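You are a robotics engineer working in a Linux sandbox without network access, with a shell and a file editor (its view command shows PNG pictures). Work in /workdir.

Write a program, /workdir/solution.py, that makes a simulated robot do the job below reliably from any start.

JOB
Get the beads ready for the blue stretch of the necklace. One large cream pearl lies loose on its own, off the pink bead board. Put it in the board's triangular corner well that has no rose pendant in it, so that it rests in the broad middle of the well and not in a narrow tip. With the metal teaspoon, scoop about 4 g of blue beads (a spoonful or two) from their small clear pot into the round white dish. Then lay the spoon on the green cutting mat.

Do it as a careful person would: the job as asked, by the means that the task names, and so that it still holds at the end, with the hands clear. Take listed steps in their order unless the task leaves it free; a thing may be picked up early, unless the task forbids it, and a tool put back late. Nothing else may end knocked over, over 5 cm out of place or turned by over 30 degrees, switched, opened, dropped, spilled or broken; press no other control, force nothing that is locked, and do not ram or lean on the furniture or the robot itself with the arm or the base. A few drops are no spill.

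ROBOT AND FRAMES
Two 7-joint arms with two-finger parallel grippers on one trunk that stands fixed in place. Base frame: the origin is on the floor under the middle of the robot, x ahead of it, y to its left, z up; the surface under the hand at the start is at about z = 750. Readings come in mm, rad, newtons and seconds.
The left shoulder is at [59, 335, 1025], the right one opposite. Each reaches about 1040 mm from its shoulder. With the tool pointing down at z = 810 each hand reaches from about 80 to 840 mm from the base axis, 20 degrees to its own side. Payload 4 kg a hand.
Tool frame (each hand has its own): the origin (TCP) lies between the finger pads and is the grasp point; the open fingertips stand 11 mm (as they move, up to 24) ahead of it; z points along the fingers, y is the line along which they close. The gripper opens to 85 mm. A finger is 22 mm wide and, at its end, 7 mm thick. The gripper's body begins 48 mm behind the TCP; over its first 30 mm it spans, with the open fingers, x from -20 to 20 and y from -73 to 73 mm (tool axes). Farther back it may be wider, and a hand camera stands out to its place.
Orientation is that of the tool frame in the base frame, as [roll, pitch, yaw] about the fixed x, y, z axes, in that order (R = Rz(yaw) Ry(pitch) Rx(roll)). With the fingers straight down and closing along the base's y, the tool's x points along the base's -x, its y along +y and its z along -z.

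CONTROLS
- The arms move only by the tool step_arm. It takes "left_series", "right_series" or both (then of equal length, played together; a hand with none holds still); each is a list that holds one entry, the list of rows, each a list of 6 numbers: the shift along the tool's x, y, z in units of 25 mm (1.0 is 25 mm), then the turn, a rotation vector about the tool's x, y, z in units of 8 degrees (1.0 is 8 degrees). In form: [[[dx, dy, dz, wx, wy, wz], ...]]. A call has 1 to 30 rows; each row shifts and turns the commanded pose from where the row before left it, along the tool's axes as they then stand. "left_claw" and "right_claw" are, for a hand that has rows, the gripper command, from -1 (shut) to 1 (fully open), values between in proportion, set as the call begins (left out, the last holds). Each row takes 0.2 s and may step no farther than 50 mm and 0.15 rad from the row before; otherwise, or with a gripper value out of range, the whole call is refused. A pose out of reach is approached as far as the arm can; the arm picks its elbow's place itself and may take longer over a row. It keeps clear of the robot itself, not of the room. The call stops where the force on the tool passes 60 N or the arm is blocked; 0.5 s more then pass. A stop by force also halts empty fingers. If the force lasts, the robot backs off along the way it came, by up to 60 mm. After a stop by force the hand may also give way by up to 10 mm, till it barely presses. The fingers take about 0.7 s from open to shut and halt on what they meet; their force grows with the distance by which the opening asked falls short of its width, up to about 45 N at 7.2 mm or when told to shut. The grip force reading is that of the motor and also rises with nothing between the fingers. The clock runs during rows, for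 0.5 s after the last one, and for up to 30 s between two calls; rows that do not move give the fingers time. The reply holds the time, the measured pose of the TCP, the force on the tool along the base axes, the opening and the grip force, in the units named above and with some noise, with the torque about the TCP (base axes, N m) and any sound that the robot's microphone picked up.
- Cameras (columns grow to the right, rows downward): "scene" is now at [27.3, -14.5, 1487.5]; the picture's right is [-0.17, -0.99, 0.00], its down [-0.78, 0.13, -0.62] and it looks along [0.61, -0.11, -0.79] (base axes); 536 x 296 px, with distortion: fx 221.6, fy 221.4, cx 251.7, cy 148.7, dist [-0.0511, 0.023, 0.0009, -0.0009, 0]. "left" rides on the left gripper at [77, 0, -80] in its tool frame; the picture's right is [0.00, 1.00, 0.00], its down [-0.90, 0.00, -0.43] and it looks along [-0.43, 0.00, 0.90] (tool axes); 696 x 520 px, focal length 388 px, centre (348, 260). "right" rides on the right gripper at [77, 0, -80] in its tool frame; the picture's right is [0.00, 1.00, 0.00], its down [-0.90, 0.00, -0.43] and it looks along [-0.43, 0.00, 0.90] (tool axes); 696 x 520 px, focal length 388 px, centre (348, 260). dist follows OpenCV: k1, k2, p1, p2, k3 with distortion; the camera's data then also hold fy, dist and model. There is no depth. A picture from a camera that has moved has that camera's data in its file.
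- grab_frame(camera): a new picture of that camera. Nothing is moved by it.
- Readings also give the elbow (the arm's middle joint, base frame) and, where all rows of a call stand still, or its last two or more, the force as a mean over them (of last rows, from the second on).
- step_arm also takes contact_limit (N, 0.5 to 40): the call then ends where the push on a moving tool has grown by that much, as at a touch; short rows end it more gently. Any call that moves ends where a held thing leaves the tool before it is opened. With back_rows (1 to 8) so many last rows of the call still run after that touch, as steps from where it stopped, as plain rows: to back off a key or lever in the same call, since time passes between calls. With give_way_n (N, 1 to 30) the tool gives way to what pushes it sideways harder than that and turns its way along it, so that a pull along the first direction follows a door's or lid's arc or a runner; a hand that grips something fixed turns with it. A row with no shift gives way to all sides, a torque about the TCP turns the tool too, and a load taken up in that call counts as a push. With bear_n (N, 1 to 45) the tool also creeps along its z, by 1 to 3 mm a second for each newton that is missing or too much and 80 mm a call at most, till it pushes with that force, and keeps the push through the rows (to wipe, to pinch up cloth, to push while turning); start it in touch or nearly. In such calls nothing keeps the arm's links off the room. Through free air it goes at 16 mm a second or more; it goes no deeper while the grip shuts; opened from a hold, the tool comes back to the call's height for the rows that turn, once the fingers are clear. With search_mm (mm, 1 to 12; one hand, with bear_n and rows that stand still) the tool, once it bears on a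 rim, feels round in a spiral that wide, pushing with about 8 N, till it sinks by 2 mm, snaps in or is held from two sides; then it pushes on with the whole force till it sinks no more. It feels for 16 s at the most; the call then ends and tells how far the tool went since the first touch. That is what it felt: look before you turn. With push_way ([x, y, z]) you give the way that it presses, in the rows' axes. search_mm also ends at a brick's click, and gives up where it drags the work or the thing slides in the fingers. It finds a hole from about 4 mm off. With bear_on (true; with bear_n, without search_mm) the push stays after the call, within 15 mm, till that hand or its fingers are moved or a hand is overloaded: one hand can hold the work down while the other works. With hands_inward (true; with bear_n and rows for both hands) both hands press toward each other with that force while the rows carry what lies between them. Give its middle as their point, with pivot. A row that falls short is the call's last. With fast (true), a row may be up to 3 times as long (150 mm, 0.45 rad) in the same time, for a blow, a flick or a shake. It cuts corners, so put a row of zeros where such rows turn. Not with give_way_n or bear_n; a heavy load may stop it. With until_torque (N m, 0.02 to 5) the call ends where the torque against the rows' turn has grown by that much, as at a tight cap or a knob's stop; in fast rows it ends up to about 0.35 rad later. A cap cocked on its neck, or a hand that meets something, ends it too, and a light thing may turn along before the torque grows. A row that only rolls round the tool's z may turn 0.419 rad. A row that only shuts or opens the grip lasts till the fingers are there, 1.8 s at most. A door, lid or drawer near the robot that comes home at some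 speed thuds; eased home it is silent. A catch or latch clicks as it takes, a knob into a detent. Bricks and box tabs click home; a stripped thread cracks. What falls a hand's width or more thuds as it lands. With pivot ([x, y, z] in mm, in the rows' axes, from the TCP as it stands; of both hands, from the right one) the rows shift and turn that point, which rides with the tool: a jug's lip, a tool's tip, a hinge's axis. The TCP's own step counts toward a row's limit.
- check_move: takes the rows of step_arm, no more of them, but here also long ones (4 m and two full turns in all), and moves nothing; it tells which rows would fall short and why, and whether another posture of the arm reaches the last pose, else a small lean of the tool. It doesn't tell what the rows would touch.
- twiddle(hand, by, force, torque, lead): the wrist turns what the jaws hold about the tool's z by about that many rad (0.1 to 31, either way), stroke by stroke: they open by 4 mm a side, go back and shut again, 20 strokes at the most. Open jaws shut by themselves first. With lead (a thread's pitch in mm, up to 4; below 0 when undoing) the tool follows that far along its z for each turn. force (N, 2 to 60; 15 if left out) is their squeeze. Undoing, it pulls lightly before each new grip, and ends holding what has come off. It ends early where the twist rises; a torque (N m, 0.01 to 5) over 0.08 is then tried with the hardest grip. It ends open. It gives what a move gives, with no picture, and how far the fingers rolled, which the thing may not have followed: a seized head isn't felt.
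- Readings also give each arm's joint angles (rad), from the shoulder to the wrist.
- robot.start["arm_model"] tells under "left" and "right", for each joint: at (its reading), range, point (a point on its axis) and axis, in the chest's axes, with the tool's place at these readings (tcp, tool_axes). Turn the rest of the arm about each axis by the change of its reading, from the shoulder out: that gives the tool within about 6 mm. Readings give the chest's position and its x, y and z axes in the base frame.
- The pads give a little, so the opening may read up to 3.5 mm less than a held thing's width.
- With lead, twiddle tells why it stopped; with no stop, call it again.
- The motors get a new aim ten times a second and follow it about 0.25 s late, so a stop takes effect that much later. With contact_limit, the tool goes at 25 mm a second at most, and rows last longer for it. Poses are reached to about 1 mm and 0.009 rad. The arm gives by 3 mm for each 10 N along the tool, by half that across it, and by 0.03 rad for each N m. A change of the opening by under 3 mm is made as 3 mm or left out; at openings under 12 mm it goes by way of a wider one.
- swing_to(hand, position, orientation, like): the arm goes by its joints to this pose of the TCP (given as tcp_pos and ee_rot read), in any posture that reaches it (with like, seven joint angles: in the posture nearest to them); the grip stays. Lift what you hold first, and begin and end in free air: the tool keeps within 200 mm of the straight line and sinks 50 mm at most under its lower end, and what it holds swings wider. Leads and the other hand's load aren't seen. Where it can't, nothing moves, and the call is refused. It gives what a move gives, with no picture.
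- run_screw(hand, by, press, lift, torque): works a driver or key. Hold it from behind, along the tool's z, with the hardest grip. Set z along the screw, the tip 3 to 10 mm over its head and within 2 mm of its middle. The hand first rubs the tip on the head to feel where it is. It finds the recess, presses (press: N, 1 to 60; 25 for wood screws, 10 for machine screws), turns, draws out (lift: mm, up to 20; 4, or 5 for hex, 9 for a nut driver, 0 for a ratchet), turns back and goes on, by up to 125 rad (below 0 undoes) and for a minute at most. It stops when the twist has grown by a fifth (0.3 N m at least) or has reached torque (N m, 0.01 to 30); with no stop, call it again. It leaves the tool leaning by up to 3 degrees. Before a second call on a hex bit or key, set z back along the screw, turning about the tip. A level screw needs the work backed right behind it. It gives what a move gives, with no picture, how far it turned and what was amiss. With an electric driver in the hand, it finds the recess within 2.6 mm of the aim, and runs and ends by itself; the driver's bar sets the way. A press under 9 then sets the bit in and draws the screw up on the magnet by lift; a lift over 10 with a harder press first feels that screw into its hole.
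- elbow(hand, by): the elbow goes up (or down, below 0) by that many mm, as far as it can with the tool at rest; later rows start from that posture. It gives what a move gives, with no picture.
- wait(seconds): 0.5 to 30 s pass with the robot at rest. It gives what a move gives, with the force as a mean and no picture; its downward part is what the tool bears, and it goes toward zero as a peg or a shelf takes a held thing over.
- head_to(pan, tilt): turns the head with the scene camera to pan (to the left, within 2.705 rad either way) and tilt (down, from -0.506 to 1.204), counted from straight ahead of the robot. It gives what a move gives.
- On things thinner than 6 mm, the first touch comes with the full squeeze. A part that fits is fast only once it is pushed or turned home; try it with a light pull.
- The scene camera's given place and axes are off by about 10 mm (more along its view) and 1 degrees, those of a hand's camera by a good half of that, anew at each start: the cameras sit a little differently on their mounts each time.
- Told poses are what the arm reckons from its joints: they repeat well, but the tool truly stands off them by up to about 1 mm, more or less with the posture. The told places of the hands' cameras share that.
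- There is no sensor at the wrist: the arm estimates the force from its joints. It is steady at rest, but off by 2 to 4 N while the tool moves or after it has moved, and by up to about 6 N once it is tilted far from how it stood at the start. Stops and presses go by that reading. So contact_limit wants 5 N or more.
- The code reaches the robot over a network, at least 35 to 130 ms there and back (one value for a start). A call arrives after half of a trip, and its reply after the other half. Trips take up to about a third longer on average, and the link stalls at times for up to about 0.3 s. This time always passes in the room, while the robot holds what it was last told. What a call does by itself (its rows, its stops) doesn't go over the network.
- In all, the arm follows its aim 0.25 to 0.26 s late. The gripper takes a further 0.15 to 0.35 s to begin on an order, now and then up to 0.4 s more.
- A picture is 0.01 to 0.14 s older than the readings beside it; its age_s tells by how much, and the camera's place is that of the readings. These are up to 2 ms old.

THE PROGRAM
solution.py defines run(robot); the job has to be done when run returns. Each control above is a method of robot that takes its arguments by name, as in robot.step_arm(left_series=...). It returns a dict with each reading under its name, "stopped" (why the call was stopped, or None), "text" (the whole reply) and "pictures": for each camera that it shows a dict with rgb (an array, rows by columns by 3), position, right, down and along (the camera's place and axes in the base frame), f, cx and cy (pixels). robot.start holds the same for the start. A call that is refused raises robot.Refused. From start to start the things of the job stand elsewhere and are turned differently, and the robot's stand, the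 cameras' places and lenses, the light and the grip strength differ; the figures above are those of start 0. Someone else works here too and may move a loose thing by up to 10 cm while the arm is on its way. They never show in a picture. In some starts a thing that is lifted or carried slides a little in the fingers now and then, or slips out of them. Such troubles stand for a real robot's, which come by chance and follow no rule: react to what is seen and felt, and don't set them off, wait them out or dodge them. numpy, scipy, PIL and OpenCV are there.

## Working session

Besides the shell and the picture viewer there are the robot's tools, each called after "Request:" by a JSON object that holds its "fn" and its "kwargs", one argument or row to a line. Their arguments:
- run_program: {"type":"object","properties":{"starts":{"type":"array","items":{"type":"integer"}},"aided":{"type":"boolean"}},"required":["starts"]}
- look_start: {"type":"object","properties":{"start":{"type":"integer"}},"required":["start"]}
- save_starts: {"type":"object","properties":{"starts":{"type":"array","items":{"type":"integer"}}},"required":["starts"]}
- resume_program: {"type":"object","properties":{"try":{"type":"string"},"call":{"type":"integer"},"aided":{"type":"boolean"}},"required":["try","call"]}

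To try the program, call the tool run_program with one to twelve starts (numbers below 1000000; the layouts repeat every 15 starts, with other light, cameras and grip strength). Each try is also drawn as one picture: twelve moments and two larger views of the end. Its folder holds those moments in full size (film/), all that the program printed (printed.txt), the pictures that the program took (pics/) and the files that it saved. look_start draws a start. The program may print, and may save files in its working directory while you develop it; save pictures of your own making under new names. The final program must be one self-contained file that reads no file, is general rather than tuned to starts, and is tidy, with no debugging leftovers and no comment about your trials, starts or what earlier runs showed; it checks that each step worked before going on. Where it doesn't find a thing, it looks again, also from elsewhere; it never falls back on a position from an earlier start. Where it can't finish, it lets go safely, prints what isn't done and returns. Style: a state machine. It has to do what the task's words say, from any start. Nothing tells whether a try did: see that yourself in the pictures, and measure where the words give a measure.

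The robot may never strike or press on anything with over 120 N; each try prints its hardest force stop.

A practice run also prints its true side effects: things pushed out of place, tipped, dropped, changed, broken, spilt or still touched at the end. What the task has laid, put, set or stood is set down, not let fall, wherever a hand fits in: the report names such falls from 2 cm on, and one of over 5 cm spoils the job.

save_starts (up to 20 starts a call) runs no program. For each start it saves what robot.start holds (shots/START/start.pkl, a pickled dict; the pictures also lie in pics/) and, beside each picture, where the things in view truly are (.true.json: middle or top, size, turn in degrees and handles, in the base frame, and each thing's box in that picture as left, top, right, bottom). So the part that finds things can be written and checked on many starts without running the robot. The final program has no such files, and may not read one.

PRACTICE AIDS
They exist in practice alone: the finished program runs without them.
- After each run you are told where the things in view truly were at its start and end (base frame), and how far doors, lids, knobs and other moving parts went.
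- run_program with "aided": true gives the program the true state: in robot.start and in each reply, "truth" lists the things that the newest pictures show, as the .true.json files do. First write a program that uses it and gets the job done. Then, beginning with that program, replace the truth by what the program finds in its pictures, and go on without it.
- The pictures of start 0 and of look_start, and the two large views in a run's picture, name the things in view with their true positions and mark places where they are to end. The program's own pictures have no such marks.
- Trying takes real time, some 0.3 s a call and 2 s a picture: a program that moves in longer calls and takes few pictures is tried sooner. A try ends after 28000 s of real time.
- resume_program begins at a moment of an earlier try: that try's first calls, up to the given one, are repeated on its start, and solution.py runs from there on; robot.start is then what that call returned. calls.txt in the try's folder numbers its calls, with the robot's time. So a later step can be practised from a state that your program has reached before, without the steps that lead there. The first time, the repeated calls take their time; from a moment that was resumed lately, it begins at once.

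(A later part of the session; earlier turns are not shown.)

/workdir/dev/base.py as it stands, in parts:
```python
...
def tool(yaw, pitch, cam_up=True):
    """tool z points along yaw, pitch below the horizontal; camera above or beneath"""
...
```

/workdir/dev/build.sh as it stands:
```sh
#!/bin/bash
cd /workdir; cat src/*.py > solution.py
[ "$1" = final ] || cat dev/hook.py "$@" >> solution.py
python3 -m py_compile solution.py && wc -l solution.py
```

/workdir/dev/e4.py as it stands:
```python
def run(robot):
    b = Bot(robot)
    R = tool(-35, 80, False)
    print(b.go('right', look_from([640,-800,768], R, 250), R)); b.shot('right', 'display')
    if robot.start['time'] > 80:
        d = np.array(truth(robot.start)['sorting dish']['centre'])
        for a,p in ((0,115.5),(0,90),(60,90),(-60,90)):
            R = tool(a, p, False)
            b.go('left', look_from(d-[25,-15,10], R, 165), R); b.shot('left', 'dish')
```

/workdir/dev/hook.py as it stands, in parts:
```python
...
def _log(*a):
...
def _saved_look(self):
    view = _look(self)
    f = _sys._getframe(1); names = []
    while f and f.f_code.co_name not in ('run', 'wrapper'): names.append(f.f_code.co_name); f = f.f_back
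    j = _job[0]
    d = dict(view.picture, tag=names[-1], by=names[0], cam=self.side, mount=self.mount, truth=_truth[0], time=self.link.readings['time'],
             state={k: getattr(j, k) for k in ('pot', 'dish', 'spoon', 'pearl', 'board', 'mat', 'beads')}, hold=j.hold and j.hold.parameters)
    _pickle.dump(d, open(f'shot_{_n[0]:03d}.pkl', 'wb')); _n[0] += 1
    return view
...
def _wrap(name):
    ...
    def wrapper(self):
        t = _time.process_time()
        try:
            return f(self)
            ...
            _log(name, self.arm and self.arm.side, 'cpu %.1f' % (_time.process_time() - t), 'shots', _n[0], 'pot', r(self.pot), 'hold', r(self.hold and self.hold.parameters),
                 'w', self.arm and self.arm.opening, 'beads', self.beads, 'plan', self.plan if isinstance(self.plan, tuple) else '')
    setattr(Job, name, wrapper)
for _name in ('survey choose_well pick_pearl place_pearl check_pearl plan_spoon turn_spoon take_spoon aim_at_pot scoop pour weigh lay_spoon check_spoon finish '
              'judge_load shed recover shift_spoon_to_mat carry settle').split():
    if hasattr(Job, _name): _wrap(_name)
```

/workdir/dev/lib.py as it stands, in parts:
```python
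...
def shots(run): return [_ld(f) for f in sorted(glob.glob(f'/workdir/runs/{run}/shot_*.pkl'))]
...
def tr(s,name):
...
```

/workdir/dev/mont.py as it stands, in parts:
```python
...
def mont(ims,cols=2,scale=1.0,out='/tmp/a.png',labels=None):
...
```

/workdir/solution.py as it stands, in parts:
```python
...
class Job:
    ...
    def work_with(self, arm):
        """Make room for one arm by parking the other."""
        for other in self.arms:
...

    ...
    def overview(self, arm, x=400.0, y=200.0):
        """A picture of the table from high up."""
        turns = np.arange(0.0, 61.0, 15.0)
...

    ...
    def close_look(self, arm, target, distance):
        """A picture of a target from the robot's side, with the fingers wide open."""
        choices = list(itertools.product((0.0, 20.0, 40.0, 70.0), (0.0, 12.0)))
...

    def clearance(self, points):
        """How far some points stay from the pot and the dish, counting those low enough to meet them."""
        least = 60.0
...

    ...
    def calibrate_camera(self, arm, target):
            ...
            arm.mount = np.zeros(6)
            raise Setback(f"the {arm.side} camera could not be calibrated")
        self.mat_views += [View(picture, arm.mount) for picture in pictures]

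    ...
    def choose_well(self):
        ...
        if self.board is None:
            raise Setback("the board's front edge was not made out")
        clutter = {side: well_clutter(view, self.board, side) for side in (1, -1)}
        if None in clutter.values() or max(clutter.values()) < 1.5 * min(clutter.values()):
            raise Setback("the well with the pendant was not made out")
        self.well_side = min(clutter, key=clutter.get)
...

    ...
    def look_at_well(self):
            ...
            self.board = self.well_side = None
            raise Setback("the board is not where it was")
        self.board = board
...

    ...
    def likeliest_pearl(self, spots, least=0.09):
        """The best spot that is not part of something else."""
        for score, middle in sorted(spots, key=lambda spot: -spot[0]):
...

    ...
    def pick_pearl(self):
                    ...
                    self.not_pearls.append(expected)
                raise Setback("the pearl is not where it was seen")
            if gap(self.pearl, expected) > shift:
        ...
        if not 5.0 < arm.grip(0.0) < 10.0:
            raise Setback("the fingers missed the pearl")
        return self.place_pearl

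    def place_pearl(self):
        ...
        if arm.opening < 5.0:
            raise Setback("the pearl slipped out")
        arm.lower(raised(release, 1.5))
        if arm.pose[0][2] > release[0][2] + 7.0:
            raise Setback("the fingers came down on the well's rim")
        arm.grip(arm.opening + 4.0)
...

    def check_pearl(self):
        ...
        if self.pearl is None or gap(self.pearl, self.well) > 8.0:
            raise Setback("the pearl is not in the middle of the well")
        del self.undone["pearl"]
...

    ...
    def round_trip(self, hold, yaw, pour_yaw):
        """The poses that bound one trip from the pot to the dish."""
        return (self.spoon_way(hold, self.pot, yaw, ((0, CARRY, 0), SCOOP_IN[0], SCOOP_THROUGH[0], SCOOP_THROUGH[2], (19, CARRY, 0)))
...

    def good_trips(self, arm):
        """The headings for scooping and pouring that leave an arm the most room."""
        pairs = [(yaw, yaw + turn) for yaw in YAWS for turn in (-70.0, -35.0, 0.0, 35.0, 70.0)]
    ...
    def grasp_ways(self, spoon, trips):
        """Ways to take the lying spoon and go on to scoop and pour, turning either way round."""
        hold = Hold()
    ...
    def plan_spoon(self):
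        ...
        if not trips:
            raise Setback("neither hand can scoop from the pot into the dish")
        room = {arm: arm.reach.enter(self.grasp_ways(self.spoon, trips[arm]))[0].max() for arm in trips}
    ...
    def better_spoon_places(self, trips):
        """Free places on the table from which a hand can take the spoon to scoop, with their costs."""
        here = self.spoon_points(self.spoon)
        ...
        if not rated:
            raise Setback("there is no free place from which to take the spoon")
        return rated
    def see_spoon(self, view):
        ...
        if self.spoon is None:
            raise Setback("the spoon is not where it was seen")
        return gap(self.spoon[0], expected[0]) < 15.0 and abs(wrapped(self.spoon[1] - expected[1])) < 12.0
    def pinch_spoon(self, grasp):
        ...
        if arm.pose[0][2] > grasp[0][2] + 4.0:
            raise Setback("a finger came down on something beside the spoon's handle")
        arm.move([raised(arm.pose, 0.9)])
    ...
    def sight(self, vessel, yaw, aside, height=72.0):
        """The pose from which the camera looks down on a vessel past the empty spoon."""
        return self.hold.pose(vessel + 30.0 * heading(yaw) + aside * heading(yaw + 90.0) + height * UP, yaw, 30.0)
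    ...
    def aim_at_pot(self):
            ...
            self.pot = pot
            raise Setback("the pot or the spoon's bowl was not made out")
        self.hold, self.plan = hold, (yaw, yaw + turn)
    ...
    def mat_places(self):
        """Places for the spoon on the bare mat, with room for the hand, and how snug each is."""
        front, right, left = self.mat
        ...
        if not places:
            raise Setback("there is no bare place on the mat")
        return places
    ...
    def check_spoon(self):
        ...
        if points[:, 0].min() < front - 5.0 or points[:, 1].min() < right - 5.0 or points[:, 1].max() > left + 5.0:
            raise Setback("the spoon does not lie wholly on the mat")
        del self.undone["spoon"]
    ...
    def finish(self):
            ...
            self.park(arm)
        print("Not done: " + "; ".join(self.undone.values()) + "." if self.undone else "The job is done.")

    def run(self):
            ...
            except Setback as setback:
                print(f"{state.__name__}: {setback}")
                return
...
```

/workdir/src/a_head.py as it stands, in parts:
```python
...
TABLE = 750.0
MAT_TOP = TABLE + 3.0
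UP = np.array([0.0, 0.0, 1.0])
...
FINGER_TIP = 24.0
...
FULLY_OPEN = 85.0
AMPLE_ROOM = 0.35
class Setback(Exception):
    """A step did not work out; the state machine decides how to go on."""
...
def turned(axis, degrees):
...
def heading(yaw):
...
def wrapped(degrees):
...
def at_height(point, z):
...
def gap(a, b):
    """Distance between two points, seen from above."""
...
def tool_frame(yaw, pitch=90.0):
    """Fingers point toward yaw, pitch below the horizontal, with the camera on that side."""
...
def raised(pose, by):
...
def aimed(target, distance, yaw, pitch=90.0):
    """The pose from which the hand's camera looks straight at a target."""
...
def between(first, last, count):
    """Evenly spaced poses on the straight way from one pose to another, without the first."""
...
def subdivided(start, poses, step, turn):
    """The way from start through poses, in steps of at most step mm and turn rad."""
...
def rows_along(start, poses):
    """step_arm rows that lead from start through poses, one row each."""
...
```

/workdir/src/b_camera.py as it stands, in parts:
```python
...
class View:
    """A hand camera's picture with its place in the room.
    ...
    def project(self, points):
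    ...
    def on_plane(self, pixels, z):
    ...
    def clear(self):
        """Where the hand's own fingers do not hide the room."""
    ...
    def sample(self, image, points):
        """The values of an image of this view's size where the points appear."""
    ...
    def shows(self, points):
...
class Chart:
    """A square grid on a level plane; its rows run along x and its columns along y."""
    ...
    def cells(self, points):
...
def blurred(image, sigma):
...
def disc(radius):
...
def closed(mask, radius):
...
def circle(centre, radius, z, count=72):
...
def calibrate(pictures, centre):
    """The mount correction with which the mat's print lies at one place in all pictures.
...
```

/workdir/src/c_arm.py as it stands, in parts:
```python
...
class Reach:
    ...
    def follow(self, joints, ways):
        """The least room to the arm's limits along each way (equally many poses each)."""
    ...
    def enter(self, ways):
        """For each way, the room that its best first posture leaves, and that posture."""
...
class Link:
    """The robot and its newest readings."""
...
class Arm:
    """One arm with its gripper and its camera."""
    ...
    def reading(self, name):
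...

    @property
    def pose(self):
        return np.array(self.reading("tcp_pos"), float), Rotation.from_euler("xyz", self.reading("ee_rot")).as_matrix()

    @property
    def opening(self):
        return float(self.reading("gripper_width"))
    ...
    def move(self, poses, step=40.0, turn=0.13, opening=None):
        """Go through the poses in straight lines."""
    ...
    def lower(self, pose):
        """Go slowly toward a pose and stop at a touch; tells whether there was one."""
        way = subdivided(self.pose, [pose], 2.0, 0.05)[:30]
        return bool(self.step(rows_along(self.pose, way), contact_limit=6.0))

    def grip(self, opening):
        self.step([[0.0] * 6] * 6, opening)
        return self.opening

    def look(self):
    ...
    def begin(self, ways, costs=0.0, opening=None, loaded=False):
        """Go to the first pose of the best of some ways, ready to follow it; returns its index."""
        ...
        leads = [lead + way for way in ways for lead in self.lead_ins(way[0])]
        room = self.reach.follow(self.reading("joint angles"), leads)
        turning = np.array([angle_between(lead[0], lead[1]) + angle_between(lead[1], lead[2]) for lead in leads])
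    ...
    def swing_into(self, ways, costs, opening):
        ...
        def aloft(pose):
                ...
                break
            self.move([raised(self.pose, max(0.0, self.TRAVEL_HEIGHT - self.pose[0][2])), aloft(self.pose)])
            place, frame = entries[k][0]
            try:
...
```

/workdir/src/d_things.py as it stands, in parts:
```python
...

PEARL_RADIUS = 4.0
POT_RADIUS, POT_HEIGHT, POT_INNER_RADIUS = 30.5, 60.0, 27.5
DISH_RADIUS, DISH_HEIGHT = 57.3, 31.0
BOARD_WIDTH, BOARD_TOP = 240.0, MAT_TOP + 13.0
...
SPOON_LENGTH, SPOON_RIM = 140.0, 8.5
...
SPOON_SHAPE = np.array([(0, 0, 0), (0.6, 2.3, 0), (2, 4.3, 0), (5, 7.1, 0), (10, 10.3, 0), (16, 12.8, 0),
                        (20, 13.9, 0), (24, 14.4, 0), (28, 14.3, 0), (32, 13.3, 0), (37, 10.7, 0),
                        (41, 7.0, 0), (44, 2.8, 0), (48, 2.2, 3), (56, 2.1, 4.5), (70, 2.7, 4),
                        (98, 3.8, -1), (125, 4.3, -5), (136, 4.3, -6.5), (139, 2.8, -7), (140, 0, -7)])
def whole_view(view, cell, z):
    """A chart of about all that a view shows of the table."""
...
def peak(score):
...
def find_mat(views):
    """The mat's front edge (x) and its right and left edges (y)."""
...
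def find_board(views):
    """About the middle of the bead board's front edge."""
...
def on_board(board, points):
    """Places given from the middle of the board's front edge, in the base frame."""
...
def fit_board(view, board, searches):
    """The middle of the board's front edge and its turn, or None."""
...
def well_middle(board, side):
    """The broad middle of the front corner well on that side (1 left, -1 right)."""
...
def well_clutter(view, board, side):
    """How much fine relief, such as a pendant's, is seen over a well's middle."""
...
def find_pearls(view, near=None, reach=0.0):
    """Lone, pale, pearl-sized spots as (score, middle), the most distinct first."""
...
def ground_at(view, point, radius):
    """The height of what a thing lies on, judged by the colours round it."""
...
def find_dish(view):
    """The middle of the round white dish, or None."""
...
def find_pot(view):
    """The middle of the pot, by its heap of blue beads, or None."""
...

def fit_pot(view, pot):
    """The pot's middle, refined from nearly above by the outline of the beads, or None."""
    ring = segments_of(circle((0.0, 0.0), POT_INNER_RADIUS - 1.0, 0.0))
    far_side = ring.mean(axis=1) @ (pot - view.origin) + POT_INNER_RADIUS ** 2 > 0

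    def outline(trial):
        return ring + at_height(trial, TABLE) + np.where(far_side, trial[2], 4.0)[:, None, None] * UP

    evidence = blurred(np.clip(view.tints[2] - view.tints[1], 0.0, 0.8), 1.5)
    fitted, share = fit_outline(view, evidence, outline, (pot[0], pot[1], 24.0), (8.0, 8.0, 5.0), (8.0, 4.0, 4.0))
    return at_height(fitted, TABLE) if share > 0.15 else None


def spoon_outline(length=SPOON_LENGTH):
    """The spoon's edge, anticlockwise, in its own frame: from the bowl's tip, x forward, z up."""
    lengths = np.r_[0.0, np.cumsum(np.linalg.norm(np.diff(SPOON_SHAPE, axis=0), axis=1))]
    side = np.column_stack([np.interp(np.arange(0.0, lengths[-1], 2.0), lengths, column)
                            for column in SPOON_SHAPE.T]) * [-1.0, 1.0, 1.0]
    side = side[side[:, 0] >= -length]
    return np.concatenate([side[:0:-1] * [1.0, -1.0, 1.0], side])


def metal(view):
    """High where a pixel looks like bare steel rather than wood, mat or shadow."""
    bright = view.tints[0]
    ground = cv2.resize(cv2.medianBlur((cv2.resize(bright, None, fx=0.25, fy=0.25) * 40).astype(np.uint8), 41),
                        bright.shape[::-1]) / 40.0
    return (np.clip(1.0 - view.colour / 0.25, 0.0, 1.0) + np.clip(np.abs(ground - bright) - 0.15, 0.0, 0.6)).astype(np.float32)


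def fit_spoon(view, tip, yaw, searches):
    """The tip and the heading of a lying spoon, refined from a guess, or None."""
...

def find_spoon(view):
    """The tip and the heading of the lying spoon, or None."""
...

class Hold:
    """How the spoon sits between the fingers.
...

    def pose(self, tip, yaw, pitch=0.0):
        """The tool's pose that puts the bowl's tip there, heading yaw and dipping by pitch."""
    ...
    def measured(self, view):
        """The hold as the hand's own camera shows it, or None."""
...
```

View /tmp/a.png

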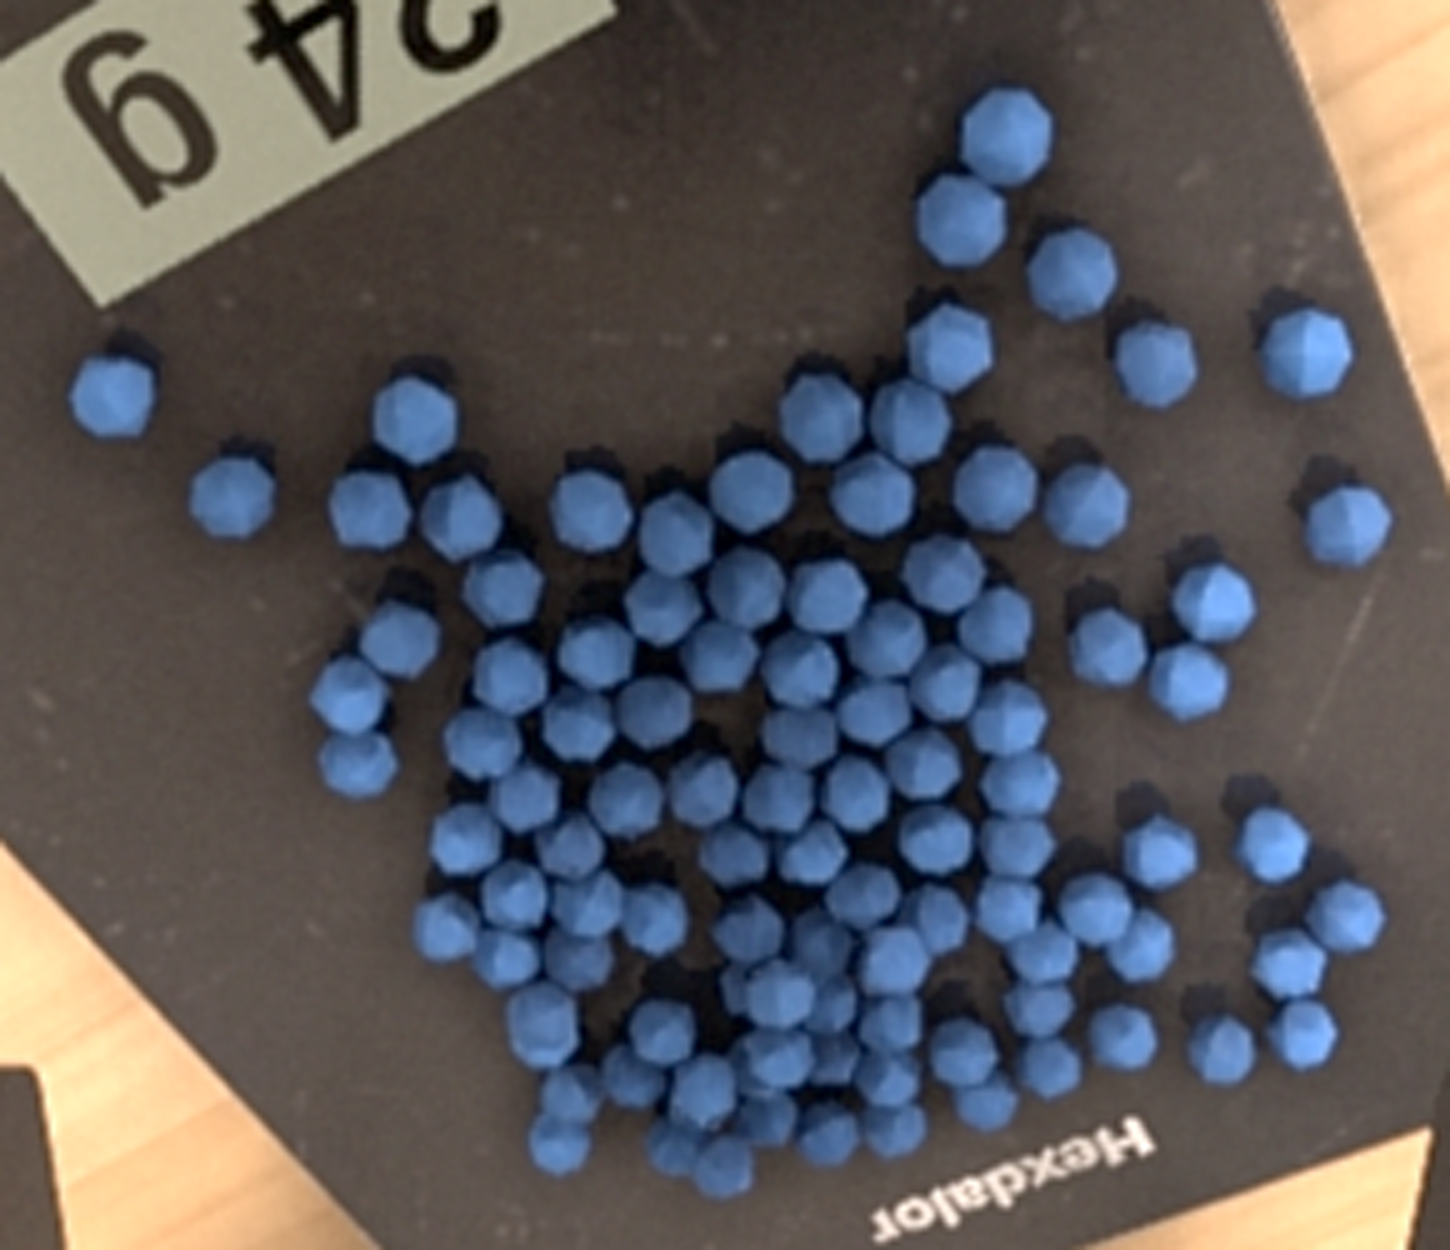

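```bash
cd /workdir && python3 - <<'E'
exec(open('/workdir/dev/lib.py').read())
S=shots('018_start5')
ims=[]
for i in (19,23,20,21):
    s=S[i]; v=View(s,s['mount']); c=np.array(tr(s,'pot of blue beads')['centre'])
    p=v.project(at_height(c,780)).astype(int)
    x0,y0=max(0,p[0]-100),max(0,p[1]-100)
    im=cv2.resize(v.rgb[y0:y0+200,x0:x0+200],None,fx=4,fy=4,interpolation=cv2.INTER_CUBIC)
    im=np.clip(im*1.4,0,255).astype(np.uint8)
    for r,z,col in((30.5,810,(255,0,0)),(26.5,774,(0,255,0)),(26.5,754,(255,255,0))):
        for q in v.project(circle(c,r,z,36)):
            cv2.circle(im,tuple(((q-[x0,y0]+0.5)*4).astype(int).tolist()),2,col,-1)
    ims.append(im); print(v.origin-c)
mont(ims,2,1)
E
```

```text
[ 44.51 -35.79 214.1 ]
[ 39.46 -39.12 210.95]
[ 64.13  65.67 168.63]
[ 82.97 221.7  181.47]
```

View /tmp/a.png

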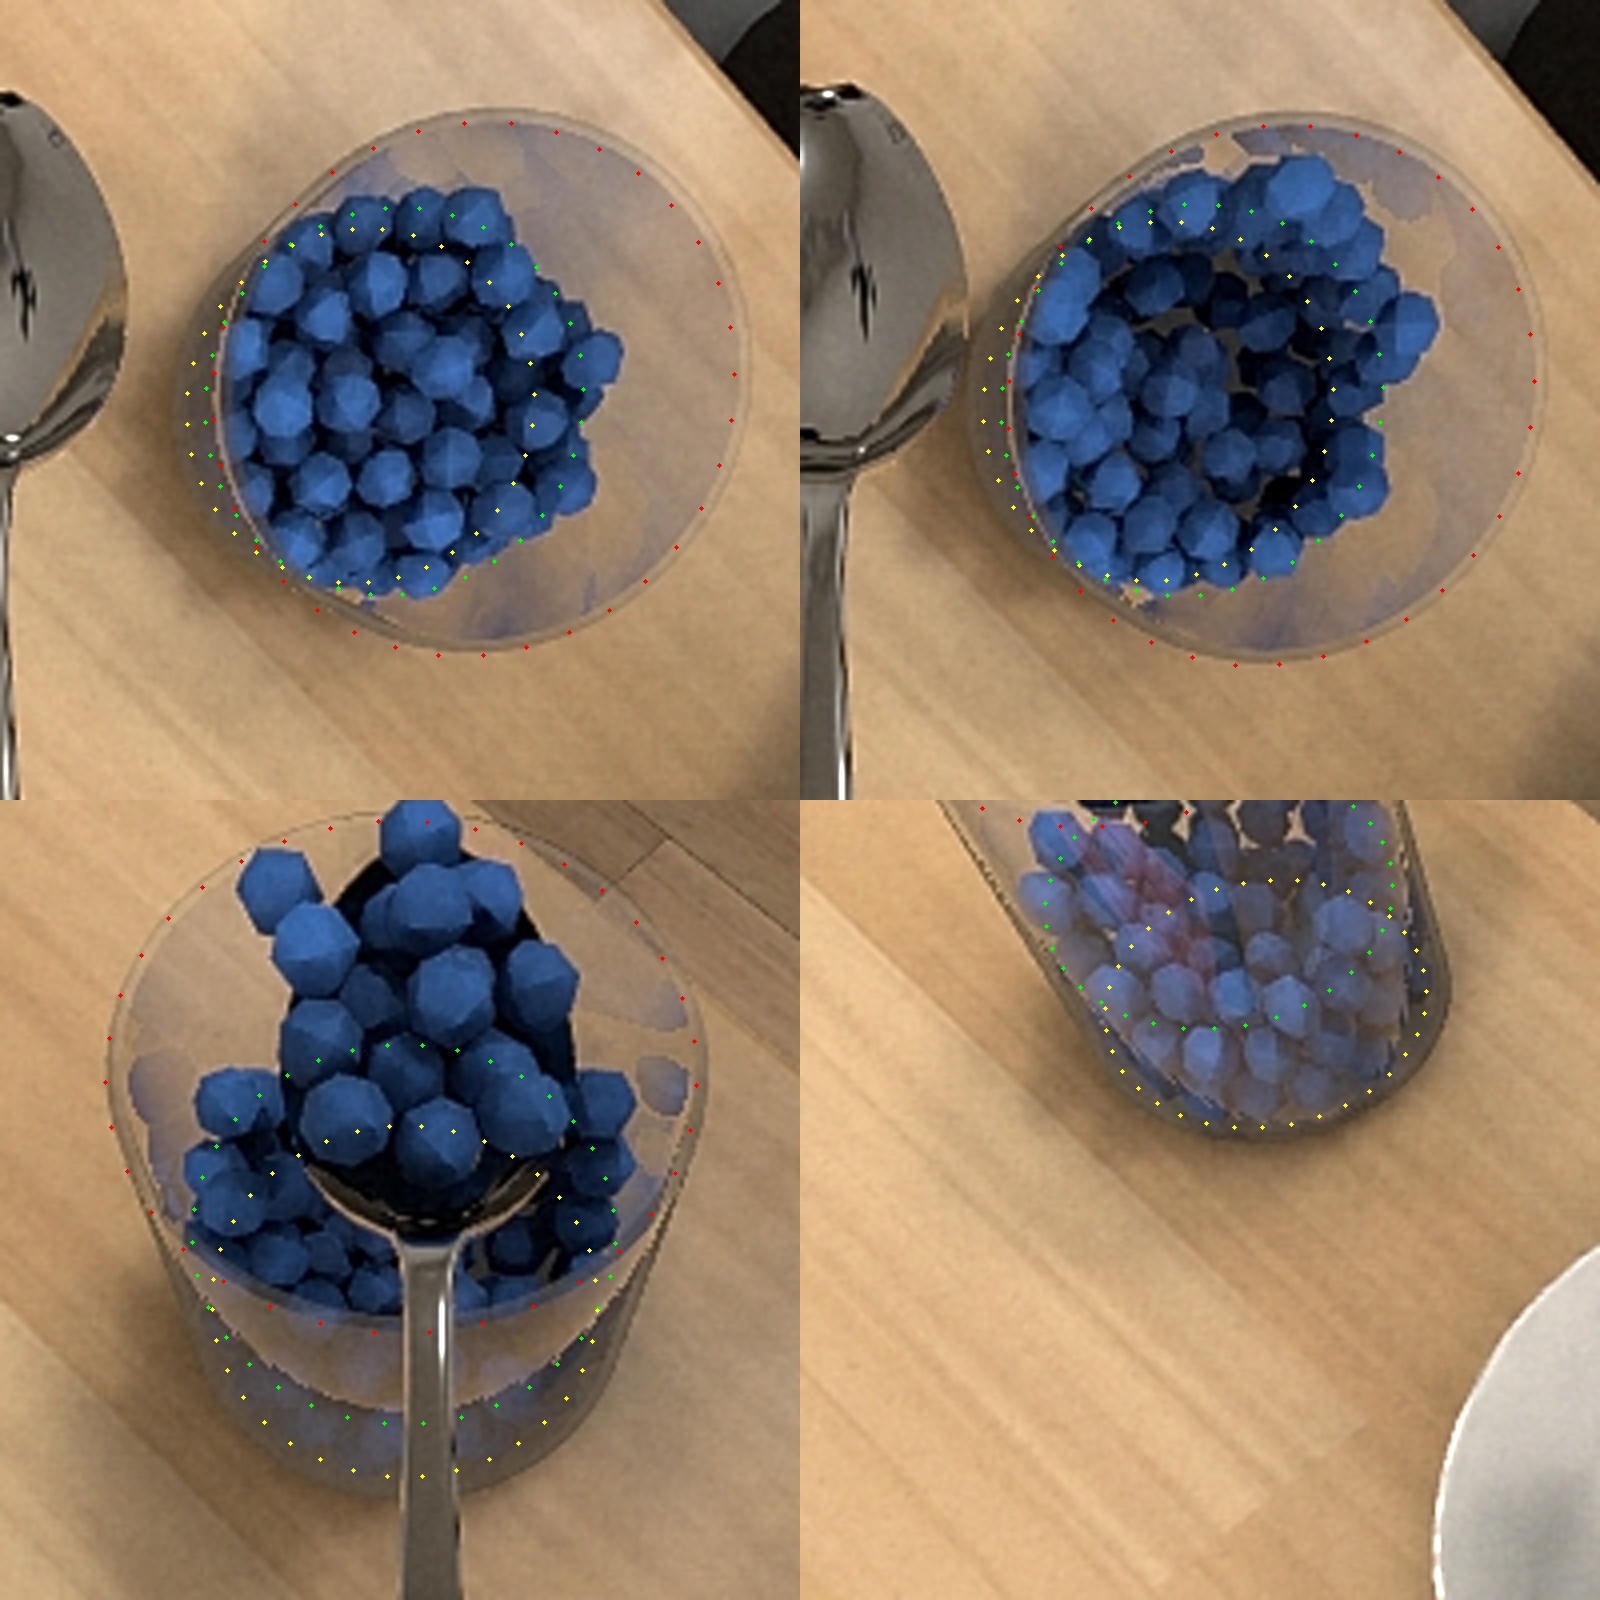

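```bash
cd /workdir && cat > /tmp/t1.py <<'E'
exec(open('/workdir/dev/lib.py').read())
def rim_fit(view, pot, reach=14.0):
    steps=np.arange(-reach,reach+0.1,0.5)
    middles=at_height(pot,TABLE+POT_HEIGHT)+np.stack(np.meshgrid(steps,steps,[0.0],indexing='ij'),-1).reshape(-1,1,3)
    ring=circle((0,0),1.0,0.0,90)[:-1]
    bright=np.log(blurred(view.rgb.mean(axis=2),0.6)+6.0)
    res=[]
    for R in (29.5,30.0,30.5,31.0):
        a,b,c=(view.sample(bright,middles+r*ring) for r in (R-0.9,R,R+0.9))
        sc=np.clip((a+c)/2-b,-0.02,0.04).mean(1)
        k=sc.argmax(); far=np.linalg.norm(middles[:,0]-middles[k,0],axis=1)>3
        res.append((R,middles[k,0,:2],sc[k],sc[far].max()))
    return res
for r in ('018_start5','016_start6','014_start7','012_start4'):
  for i,s in enumerate(shots(r)):
    t=tr(s,'pot of blue beads') if s.get('truth') and isinstance(s['truth'],list) else None
    if not t or s.get('cam') not in('left','right'): continue
    v=View(s,s.get('mount',np.zeros(6))); c=np.array(t['centre'])
    p=v.project(at_height(c,810))
    if not(60<p[0]<640 and 60<p[1]<330) or np.linalg.norm(v.origin-c)>300: continue
    t0=time.time();res=rim_fit(v,c+[3,-2,0])
    print(r,i,s['tag'],' | '.join(f'{R} {m-c[:2]} {a*1e3:.0f}/{b*1e3:.0f}' for R,m,a,b in res))
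E
python3 /tmp/t1.py
```

```text
018_start5 19 aim_at_pot 29.5 [-1.  0.] 25/10 | 30.0 [-1.  1.] 21/14 | 30.5 [-2.   0.5] 30/14 | 31.0 [-2.   0.5] 21/12
018_start5 20 scoop 29.5 [-1.  -1.5] 19/10 | 30.0 [-2.5 -0.5] 15/12 | 30.5 [-2. -1.] 19/11 | 31.0 [-1.  0.] 21/11
018_start5 23 aim_at_pot 29.5 [-0.5  0. ] 23/11 | 30.0 [-0.5  0.5] 22/12 | 30.5 [-1.5  0. ] 23/13 | 31.0 [-1.5  0. ] 17/13
018_start5 24 scoop 29.5 [-1.5 -1.5] 17/15 | 30.0 [-3.  0.] 19/11 | 30.5 [-2.5 -0.5] 24/13 | 31.0 [-2.  0.] 29/11
016_start6 0 B deep 29.5 [-1.5  3.5] 26/13 | 30.0 [-1.5  2.5] 17/13 | 30.5 [-1.5  2.5] 25/14 | 31.0 [-3.  3.] 19/13
016_start6 1 B out 29.5 [-0.5  4. ] 19/12 | 30.0 [-0.5  5. ] 14/11 | 30.5 [-1.5  5. ] 19/11 | 31.0 [-1.5  5. ] 18/11
016_start6 2 B dump 29.5 [-2.5  3.5] 13/13 | 30.0 [-4.  -4.5] 15/14 | 30.5 [0.5 4.5] 18/15 | 31.0 [-0.5  3. ] 15/12
016_start6 3 C deep 29.5 [-1.  5.] 24/16 | 30.0 [-1.5  5. ] 21/14 | 30.5 [-1.  4.] 26/12 | 31.0 [-2.5  4.5] 20/10
016_start6 4 C out 29.5 [-1.   4.5] 21/11 | 30.0 [-1.  6.] 19/10 | 30.5 [-2.   5.5] 22/9 | 31.0 [-2.   5.5] 19/10
016_start6 5 C dump 29.5 [-3.5  4.5] 15/12 | 30.0 [-3.  6.] 15/14 | 30.5 [-2.  3.] 18/11 | 31.0 [-1.   3.5] 15/11
016_start6 6 A deep 29.5 [-1.  4.] 20/16 | 30.0 [-1.5  2. ] 18/14 | 30.5 [-1.   2.5] 27/13 | 31.0 [-1.  4.] 19/12
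016_start6 7 A out 29.5 [-0.5  4. ] 15/12 | 30.0 [-1.   5.5] 14/14 | 30.5 [-1.5  4.5] 16/11 | 31.0 [-2.  5.] 15/11
016_start6 8 A dump 29.5 [-0.5  1.5] 13/13 | 30.0 [-3.  5.] 16/14 | 30.5 [-2.  2.] 14/12 | 31.0 [-1.5  2.5] 15/13
016_start6 9 B deep 29.5 [-1.  4.] 19/16 | 30.0 [-1.5  4. ] 18/12 | 30.5 [-1.  3.] 26/14 | 31.0 [-3.  4.] 21/11
016_start6 10 B out 29.5 [-0.5  4. ] 18/11 | 30.0 [-1.5  4. ] 16/12 | 30.5 [-1.5  5. ] 18/10 | 31.0 [-2.  5.] 21/12
016_start6 11 B dump 29.5 [-1.  5.] 14/13 | 30.0 [-1.5  2. ] 15/11 | 30.5 [-1.5  2.5] 20/14 | 31.0 [-1.5  3. ] 13/12
016_start6 12 C deep 29.5 [-0.5  4.5] 19/16 | 30.0 [-1.  3.] 21/14 | 30.5 [-1.   3.5] 30/12 | 31.0 [-0.5  5. ] 19/12
016_start6 13 C out 29.5 [-0.5  4. ] 16/10 | 30.0 [-1.5  4. ] 14/11 | 30.5 [-1.  5.] 17/11 | 31.0 [-2.  5.] 18/11
016_start6 14 C dump 29.5 [-0.5  2. ] 14/12 | 30.0 [-5.  -4.5] 14/14 | 30.5 [-2.   5.5] 16/12 | 31.0 [-3.   4.5] 17/14
016_start6 15 A deep 29.5 [-1.5  4.5] 15/15 | 30.0 [-1.   3.5] 23/10 | 30.5 [-0.5  3.5] 27/12 | 31.0 [0.  4.5] 23/11
016_start6 16 A out 29.5 [-0.5  4.5] 15/11 | 30.0 [-2.  4.] 15/10 | 30.5 [-1.5  4.5] 15/10 | 31.0 [-2.   5.5] 14/10
016_start6 17 A dump 29.5 [-1.  5.] 15/13 | 30.0 [1.  4.5] 16/13 | 30.5 [-1.5  3. ] 17/15 | 31.0 [-3.   4.5] 13/12
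012_start4 9 l_out 29.5 [1.  4.5] 15/12 | 30.0 [-0.5  5.5] 17/15 | 30.5 [0. 5.] 22/12 | 31.0 [0. 4.] 18/12
```

```bash
cd /workdir && cat > /tmp/t2.py <<'E'
exec(open('/workdir/dev/lib.py').read())
BEAD_RADIUS=3.6
def beads_seen(view, middle, reach):
    px=view.f/((middle-view.origin)@view.axes[:,2])
    r=BEAD_RADIUS*px
    rgb=blurred(view.rgb,0.6)
    lit=np.maximum(0,rgb[...,2]-1.15*rgb[...,0])
    blob=blurred(lit,0.42*r)-0.8*blurred(lit,0.75*r)
    c=view.project(middle)
    yy,xx=np.mgrid[:520,:696]
    pk=(blob==ndimage.maximum_filter(blob,footprint=disc(0.8*r)))&(np.hypot(xx-c[0],yy-c[1])<reach*px)&(view.blue>0.8)
    return np.argwhere(pk)[:,::-1], blob[pk], r, c, lit
ims=[]
S=shots('018_start5')
items=[(S[i],'s') for i in (20,21,24,25,26)]+[(S[i],'d') for i in (22,23,26)]
S=shots('016_start6'); items+=[(S[i],'s') for i in (1,4,7,10,13,16,2)]
for s,k in items:
    v=View(s,s.get('mount',np.zeros(6)))
    if k=='s': h=Hold(); m=v.tcp+v.tool@(h.tip+h.axes@[-21,0,0]); reach=26
    else: m=at_height(tr(s,'sorting dish')['centre'],758); reach=45
    P,B,r,c,lit=beads_seen(v,m,reach)
    w=int(9*r) if k=='s' else int(11*r); x0,y0=(c-w).astype(int); x0=min(x0,696-2*w); y0=max(y0,0); z=330/(2*w)
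    im=cv2.resize(v.rgb[y0:y0+2*w,x0:x0+2*w],None,fx=z,fy=z,interpolation=cv2.INTER_CUBIC); im=np.clip(im*1.3,0,255).astype(np.uint8)
    for p,b in zip(P,B):
        cv2.putText(im,'%d'%b,tuple(((p-[x0,y0])*z+[-7,5]).astype(int).tolist()),0,0.4,(255,255,0),1)
    ims.append(im)
mont(ims,5,1)
E
python3 /tmp/t2.py
```

```text
(no output)
```

View /tmp/a.png

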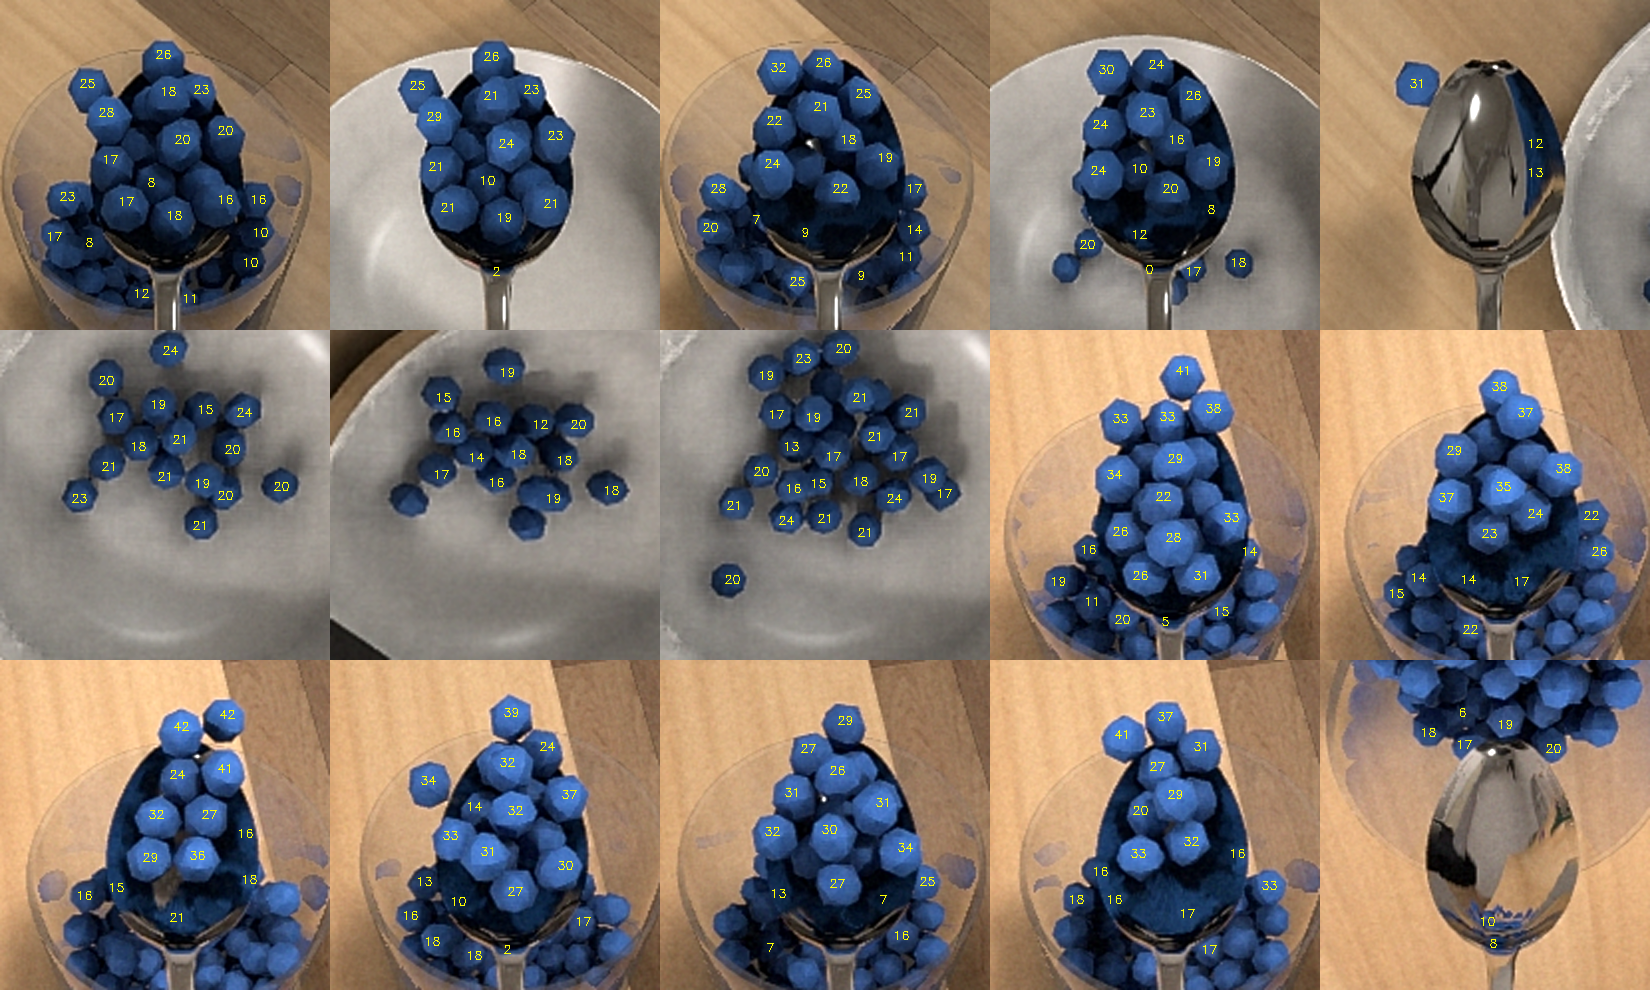

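```bash
cd /workdir && cp -r src dev/src_v1 && python3 - <<'E'
import re
p='src/d_things.py'; s=open(p).read()
a=s.index('def fit_pot('); b=s.index('def spoon_outline(')
s=s[:a]+'''def fit_pot(view, pot):
    """The pot's middle, refined by the thin dark line of its rim, or None."""
    steps = np.arange(-12.0, 12.1, 0.5)
    middles = at_height(pot, TABLE + POT_HEIGHT) + np.array(list(itertools.product(steps, steps, [0.0])))[:, None]
    ring = circle((0.0, 0.0), 1.0, 0.0, 180)[:-1]
    bright = np.log(blurred(view.rgb.mean(axis=2), 0.6) + 6.0)
    inside, rim, outside = (view.sample(bright, middles + (POT_RADIUS + step) * ring) for step in (-0.9, 0.0, 0.9))
    arcs = ((inside + outside) / 2.0 - rim).reshape(len(middles), -1, 5).mean(axis=2)
    score = np.clip(arcs, -0.02, 0.04).mean(axis=1)
    return at_height(middles[score.argmax(), 0], TABLE) if score.max() > 0.018 else None


def find_beads(view, middle, reach):
    """The pixels of the blue beads that lie open to view at about the height of a point near them."""
    scale = view.f / ((middle - view.origin) @ view.axes[:, 2])
    radius = BEAD_RADIUS * scale
    red, _, blue = np.moveaxis(blurred(view.rgb, 0.6), 2, 0)
    lit = np.clip(blue - 1.15 * red, 0.0, 2.0 * red)
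    blobs = blurred(lit, 0.42 * radius) - 0.8 * blurred(lit, 0.75 * radius)
    rows, columns = np.nonzero((blobs == ndimage.maximum_filter(blobs, footprint=disc(0.8 * radius)))
                               & (blurred(view.blue, 0.3 * radius) > 0.8))
    pixels = np.column_stack([columns, rows])
    strength = blobs[rows, columns] / np.median(view.rgb[..., 1][view.clear])
    return pixels[(np.linalg.norm(pixels - view.project(middle), axis=1) < reach * scale) & (strength > 0.08)]


def count_in_dish(view, dish):
    return len(find_beads(view, dish + 8.0 * UP, DISH_RADIUS - 8.0))


'''+s[b:]
s=s.replace('PEARL_RADIUS = 4.0\n','PEARL_RADIUS, BEAD_RADIUS = 4.0, 3.6\n')
s+='''
    def load(self, view):
        """How many beads the bowl carries, allowing for those that a heap hides."""
        tip, axes = view.tcp + view.tool @ self.tip, view.tool @ self.axes
        rays = view.rays(find_beads(view, tip - 20.0 * axes[:, 0], 32.0)) @ axes
        eye = (view.origin - tip) @ axes
        ahead, aside, _ = (eye - rays * eye[2] / rays[:, 2:]).T
        overhang = np.interp(-ahead, (15.0, 25.0), (10.0, -0.5))
        seen = np.sum((np.abs(aside) < np.interp(-ahead, SPOON_SHAPE[:, 0], SPOON_SHAPE[:, 1]) + overhang) & (ahead > -42.0))
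        return int(seen + 0.6 * max(0, seen - 6) + 0.5)
'''
open(p,'w').write(s)

p='src/c_arm.py'; s=open(p).read()
s=s.replace('''        way = subdivided(self.pose, [pose], 2.0, 0.05)[:30]
        return bool(self.step(rows_along(self.pose, way), contact_limit=6.0))
''','''        way = subdivided(self.pose, [pose], 2.0, 0.05)
        return any(self.step(rows_along(self.pose, way[first:first + 30]), contact_limit=6.0)
                   for first in range(0, len(way), 30))

    def rise(self):
        self.move([raised(self.pose, max(0.0, self.TRAVEL_HEIGHT - self.pose[0][2]))], 15.0)
''')
s=s.replace('''            self.move([raised(self.pose, max(0.0, self.TRAVEL_HEIGHT - self.pose[0][2])), aloft(self.pose)])
''','''            self.rise()
            self.move([aloft(self.pose)])
''')
open(p,'w').write(s)
E
cat > src/e_job.py <<'E'
# ---------------------------------------------------------------- the job

# The nearly shut gripper's outer points, in the tool frame.
GRIPPER = np.array([(x, side * y, z) for side in (1, 0, -1) for x, y, z in (
    (11, 20, 24), (-11, 20, 24), (14, 32, 0), (-14, 32, 0), (20, 50, -30), (-20, 50, -30),
    (20, 68, -55), (-20, 68, -55), (-55, 30, -52), (-72, 30, -82), (-90, 30, -113), (100, 45, -65))], float)
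YAWS = np.arange(-180.0, 180.0, 15.0)
CARRY = 80.0

# Ways of the bowl's tip: ahead of the vessel's middle, height over the table, dip.
SCOOP_IN = ((-10, 70, 72), (-10, 40, 72))
SCOOP_THROUGH = ((-7, 6, 72), (6, 5, 62), (23, 6, 48), (25, 22, 38), (25, 34, 28), (24, 44, 19))
SCOOP_OUT = ((17, 49, 16), (17, 57, 8), (18, 69, 0), (16, 85, 0))
SHED = ((12, 47, 28), (6, 45, 45), (0, 45, 72))
POUR = ((14, 55, 0), (14, 30, 20), (10, 20, 36), (-4, 20, 56), (-8, 20, 72))
POUR_LANES = (-8.0, 20.0, -24.0)

BEAD_GRAMS = 0.23
FEWEST_BEADS, MOST_BEADS = 16, 19

PARTS = {"survey": "the table could not be surveyed",
         "pearl": "the pearl is not seen to rest in the middle of its well",
         "beads": "the dish is not seen to hold about 4 g of beads",
         "spoon": "the spoon is not seen to lie on the mat"}
MOST_SETBACKS, MOST_STATES = 8, 90


class Job:
    """The state machine: each state is a method that returns the next state or raises Setback."""

    def __init__(self, robot):
        link = Link(robot)
        self.arms = [Arm(link, "left"), Arm(link, "right")]
        self.arm, self.parked = self.arms[0], set()
        self.ahead, self.done = list(PARTS), set()
        self.setbacks = self.states = 0
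        # What is known of the table.
        self.mat_views, self.not_pearls = [], []
        self.mat = self.board = self.well_side = None
        self.pearl = self.pot = self.dish = self.spoon = None
        self.beads = self.pours = 0
        # What the working hand holds, and what is planned for it.
        self.picked_at = self.hold = None
        self.fumbles = 0
        self.pearl_way = self.trips = self.spoon_goals = None
        self.scoop_yaw = self.pour_yaw = self.shed_dip = 0.0
        self.spoon_is_turned = False

    def run(self):
        state = self.survey
        while state is not None:
            self.states += 1
            try:
                state = state()
            except Setback as setback:
                print(f"{state.__name__}: {setback}")
                self.setbacks += 1
                state = self.recover
            if state is not None and (self.setbacks > MOST_SETBACKS or self.states > MOST_STATES):
                self.leave_part()
                state = self.recover if self.ahead else self.finish

    # ------------------------------------------------------------ keeping track of the parts

    def leave_part(self):
        self.ahead = self.ahead[1:] if "survey" in self.done else []
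        self.setbacks = self.states = 0

    def part_done(self):
        self.done.add(self.ahead[0])
        self.leave_part()
        return self.resume

    def resume(self):
        """Start the first open part, or start it again."""
        if not self.ahead:
            return self.finish
        if self.ahead[0] == "survey":
            return self.survey
        if self.ahead[0] == "pearl":
            return self.choose_well if self.well_side is None else self.pick_pearl
        if self.hold is None:
            return self.plan_spoon
        return self.check_load if self.ahead[0] == "beads" else self.lay_spoon

    def recover(self):
        """Get the hand clear after a setback and go on from what it holds."""
        arm = self.arm
        if self.picked_at is None or arm.opening < 3.0:
            self.picked_at = self.hold = None
            arm.grip(arm.opening + 5.0)
            arm.rise()
            return self.resume
        self.fumbles += 1
        if self.hold is None or self.fumbles > 2:
            return self.put_back
        self.level_spoon()
        return self.resume

    def put_back(self):
        """Set down what the hand holds where it was taken from."""
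        if self.hold is not None:
            self.level_spoon()
        self.arm.begin([[raised(self.picked_at, CARRY), self.picked_at]], loaded=True)
        self.set_down(self.picked_at)
        return self.resume

    def finish(self):
        steps = [functools.partial(self.park, arm) for arm in self.arms]
        for step in [self.put_back, self.let_go] * (self.picked_at is not None) + steps:
            try:
                step()
            except Setback as setback:
                print(f"finish: {setback}")
        undone = [text for part, text in PARTS.items() if part not in self.done]
        print("Not done: " + "; ".join(undone) + "." if undone else
              f"The job is done; the dish holds {self.beads} beads, about {self.beads * BEAD_GRAMS:.1f} g.")

    def let_go(self):
        if self.picked_at is not None:
            self.set_down((at_height(self.arm.pose[0], self.picked_at[0][2]), self.arm.pose[1]))

    # ------------------------------------------------------------ moving and looking

    def work_with(self, arm):
        """Make room for one arm by parking the other."""
        for other in self.arms:
            if other is not arm:
                self.park(other)
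        self.parked.discard(arm)
        self.arm = arm
        return arm

    def park(self, arm):
        if arm not in self.parked:
            place = np.array([280.0, arm.sign * 680.0, TABLE + 270.0])
            arm.begin([[(place, tool_frame(yaw))] for yaw in YAWS], opening=FULLY_OPEN)
            self.parked.add(arm)

    def nearest_arm(self, point):
        return min(self.arms, key=lambda arm: gap(arm.reach.shoulder, point))

    def pinch(self, grasp, hover, narrowest, widest):
        """Feel down to what a thing lies on and shut the fingers round it."""
        arm = self.arm
        arm.move([raised(grasp, hover)], 12.0)
        arm.lower(raised(grasp, -6.0))
        if arm.pose[0][2] > grasp[0][2] + 4.0:
            raise Setback("a finger came down on something")
        arm.move([raised(arm.pose, 0.9)])
        if not narrowest < arm.grip(0.0) < widest:
            raise Setback("the fingers missed")
        self.picked_at, self.fumbles = arm.pose, 0

    def set_down(self, release):
        arm = self.arm
        arm.lower(raised(release, 0.5))
        arm.grip(arm.opening + 16.0)
        self.picked_at = self.hold = None
        arm.move([raised(arm.pose, 20.0)], 8.0)
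        arm.move([raised(arm.pose, 70.0)], 20.0)

    def overview(self, arm, x=400.0, y=200.0):
        """A picture of the table from high up."""
        turns = np.arange(0.0, 61.0, 15.0)
        place = np.array([x, arm.sign * y, TABLE + 350.0])
        arm.begin([[(place, tool_frame(arm.sign * (turn - 180.0)))] for turn in turns], turns / 100.0, FULLY_OPEN)
        return arm.look()

    def close_look(self, arm, target, distance):
        """A picture of a target from the robot's side, with the fingers wide open."""
        choices = list(itertools.product((0.0, 20.0, 40.0, 70.0), (0.0, 12.0)))
        arm.begin([[aimed(target, distance, arm.sign * (turn - 180.0), 90.0 + lean)] for turn, lean in choices],
                  [turn / 300.0 + lean / 100.0 for turn, lean in choices], FULLY_OPEN)
        return arm.look()

    def search(self, name, find, near=None):
        """Look from one place after another, first close to near, until find gives something."""
        looks = [functools.partial(self.overview, x=x, y=y)
                 for x, y in ((400.0, 200.0), (420.0, 470.0), (560.0, 160.0), (330.0, 90.0))]
        arms = self.arms if near is None else sorted(self.arms, key=lambda arm: gap(arm.reach.shoulder, near))
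        choices = list(itertools.product(looks, arms))
        if near is not None:
            choices.insert(0, (functools.partial(self.close_look, target=at_height(near, TABLE), distance=330.0), arms[0]))
        for look, arm in choices:
            try:
                found = find(look(self.work_with(arm)))
            except Setback:
                continue
            if found is not None:
                return found
        raise Setback(f"the {name} is nowhere to be seen")

    def clearance(self, points):
        """How far some points stay from the pot and the dish, counting those low enough to meet them."""
        least = 60.0
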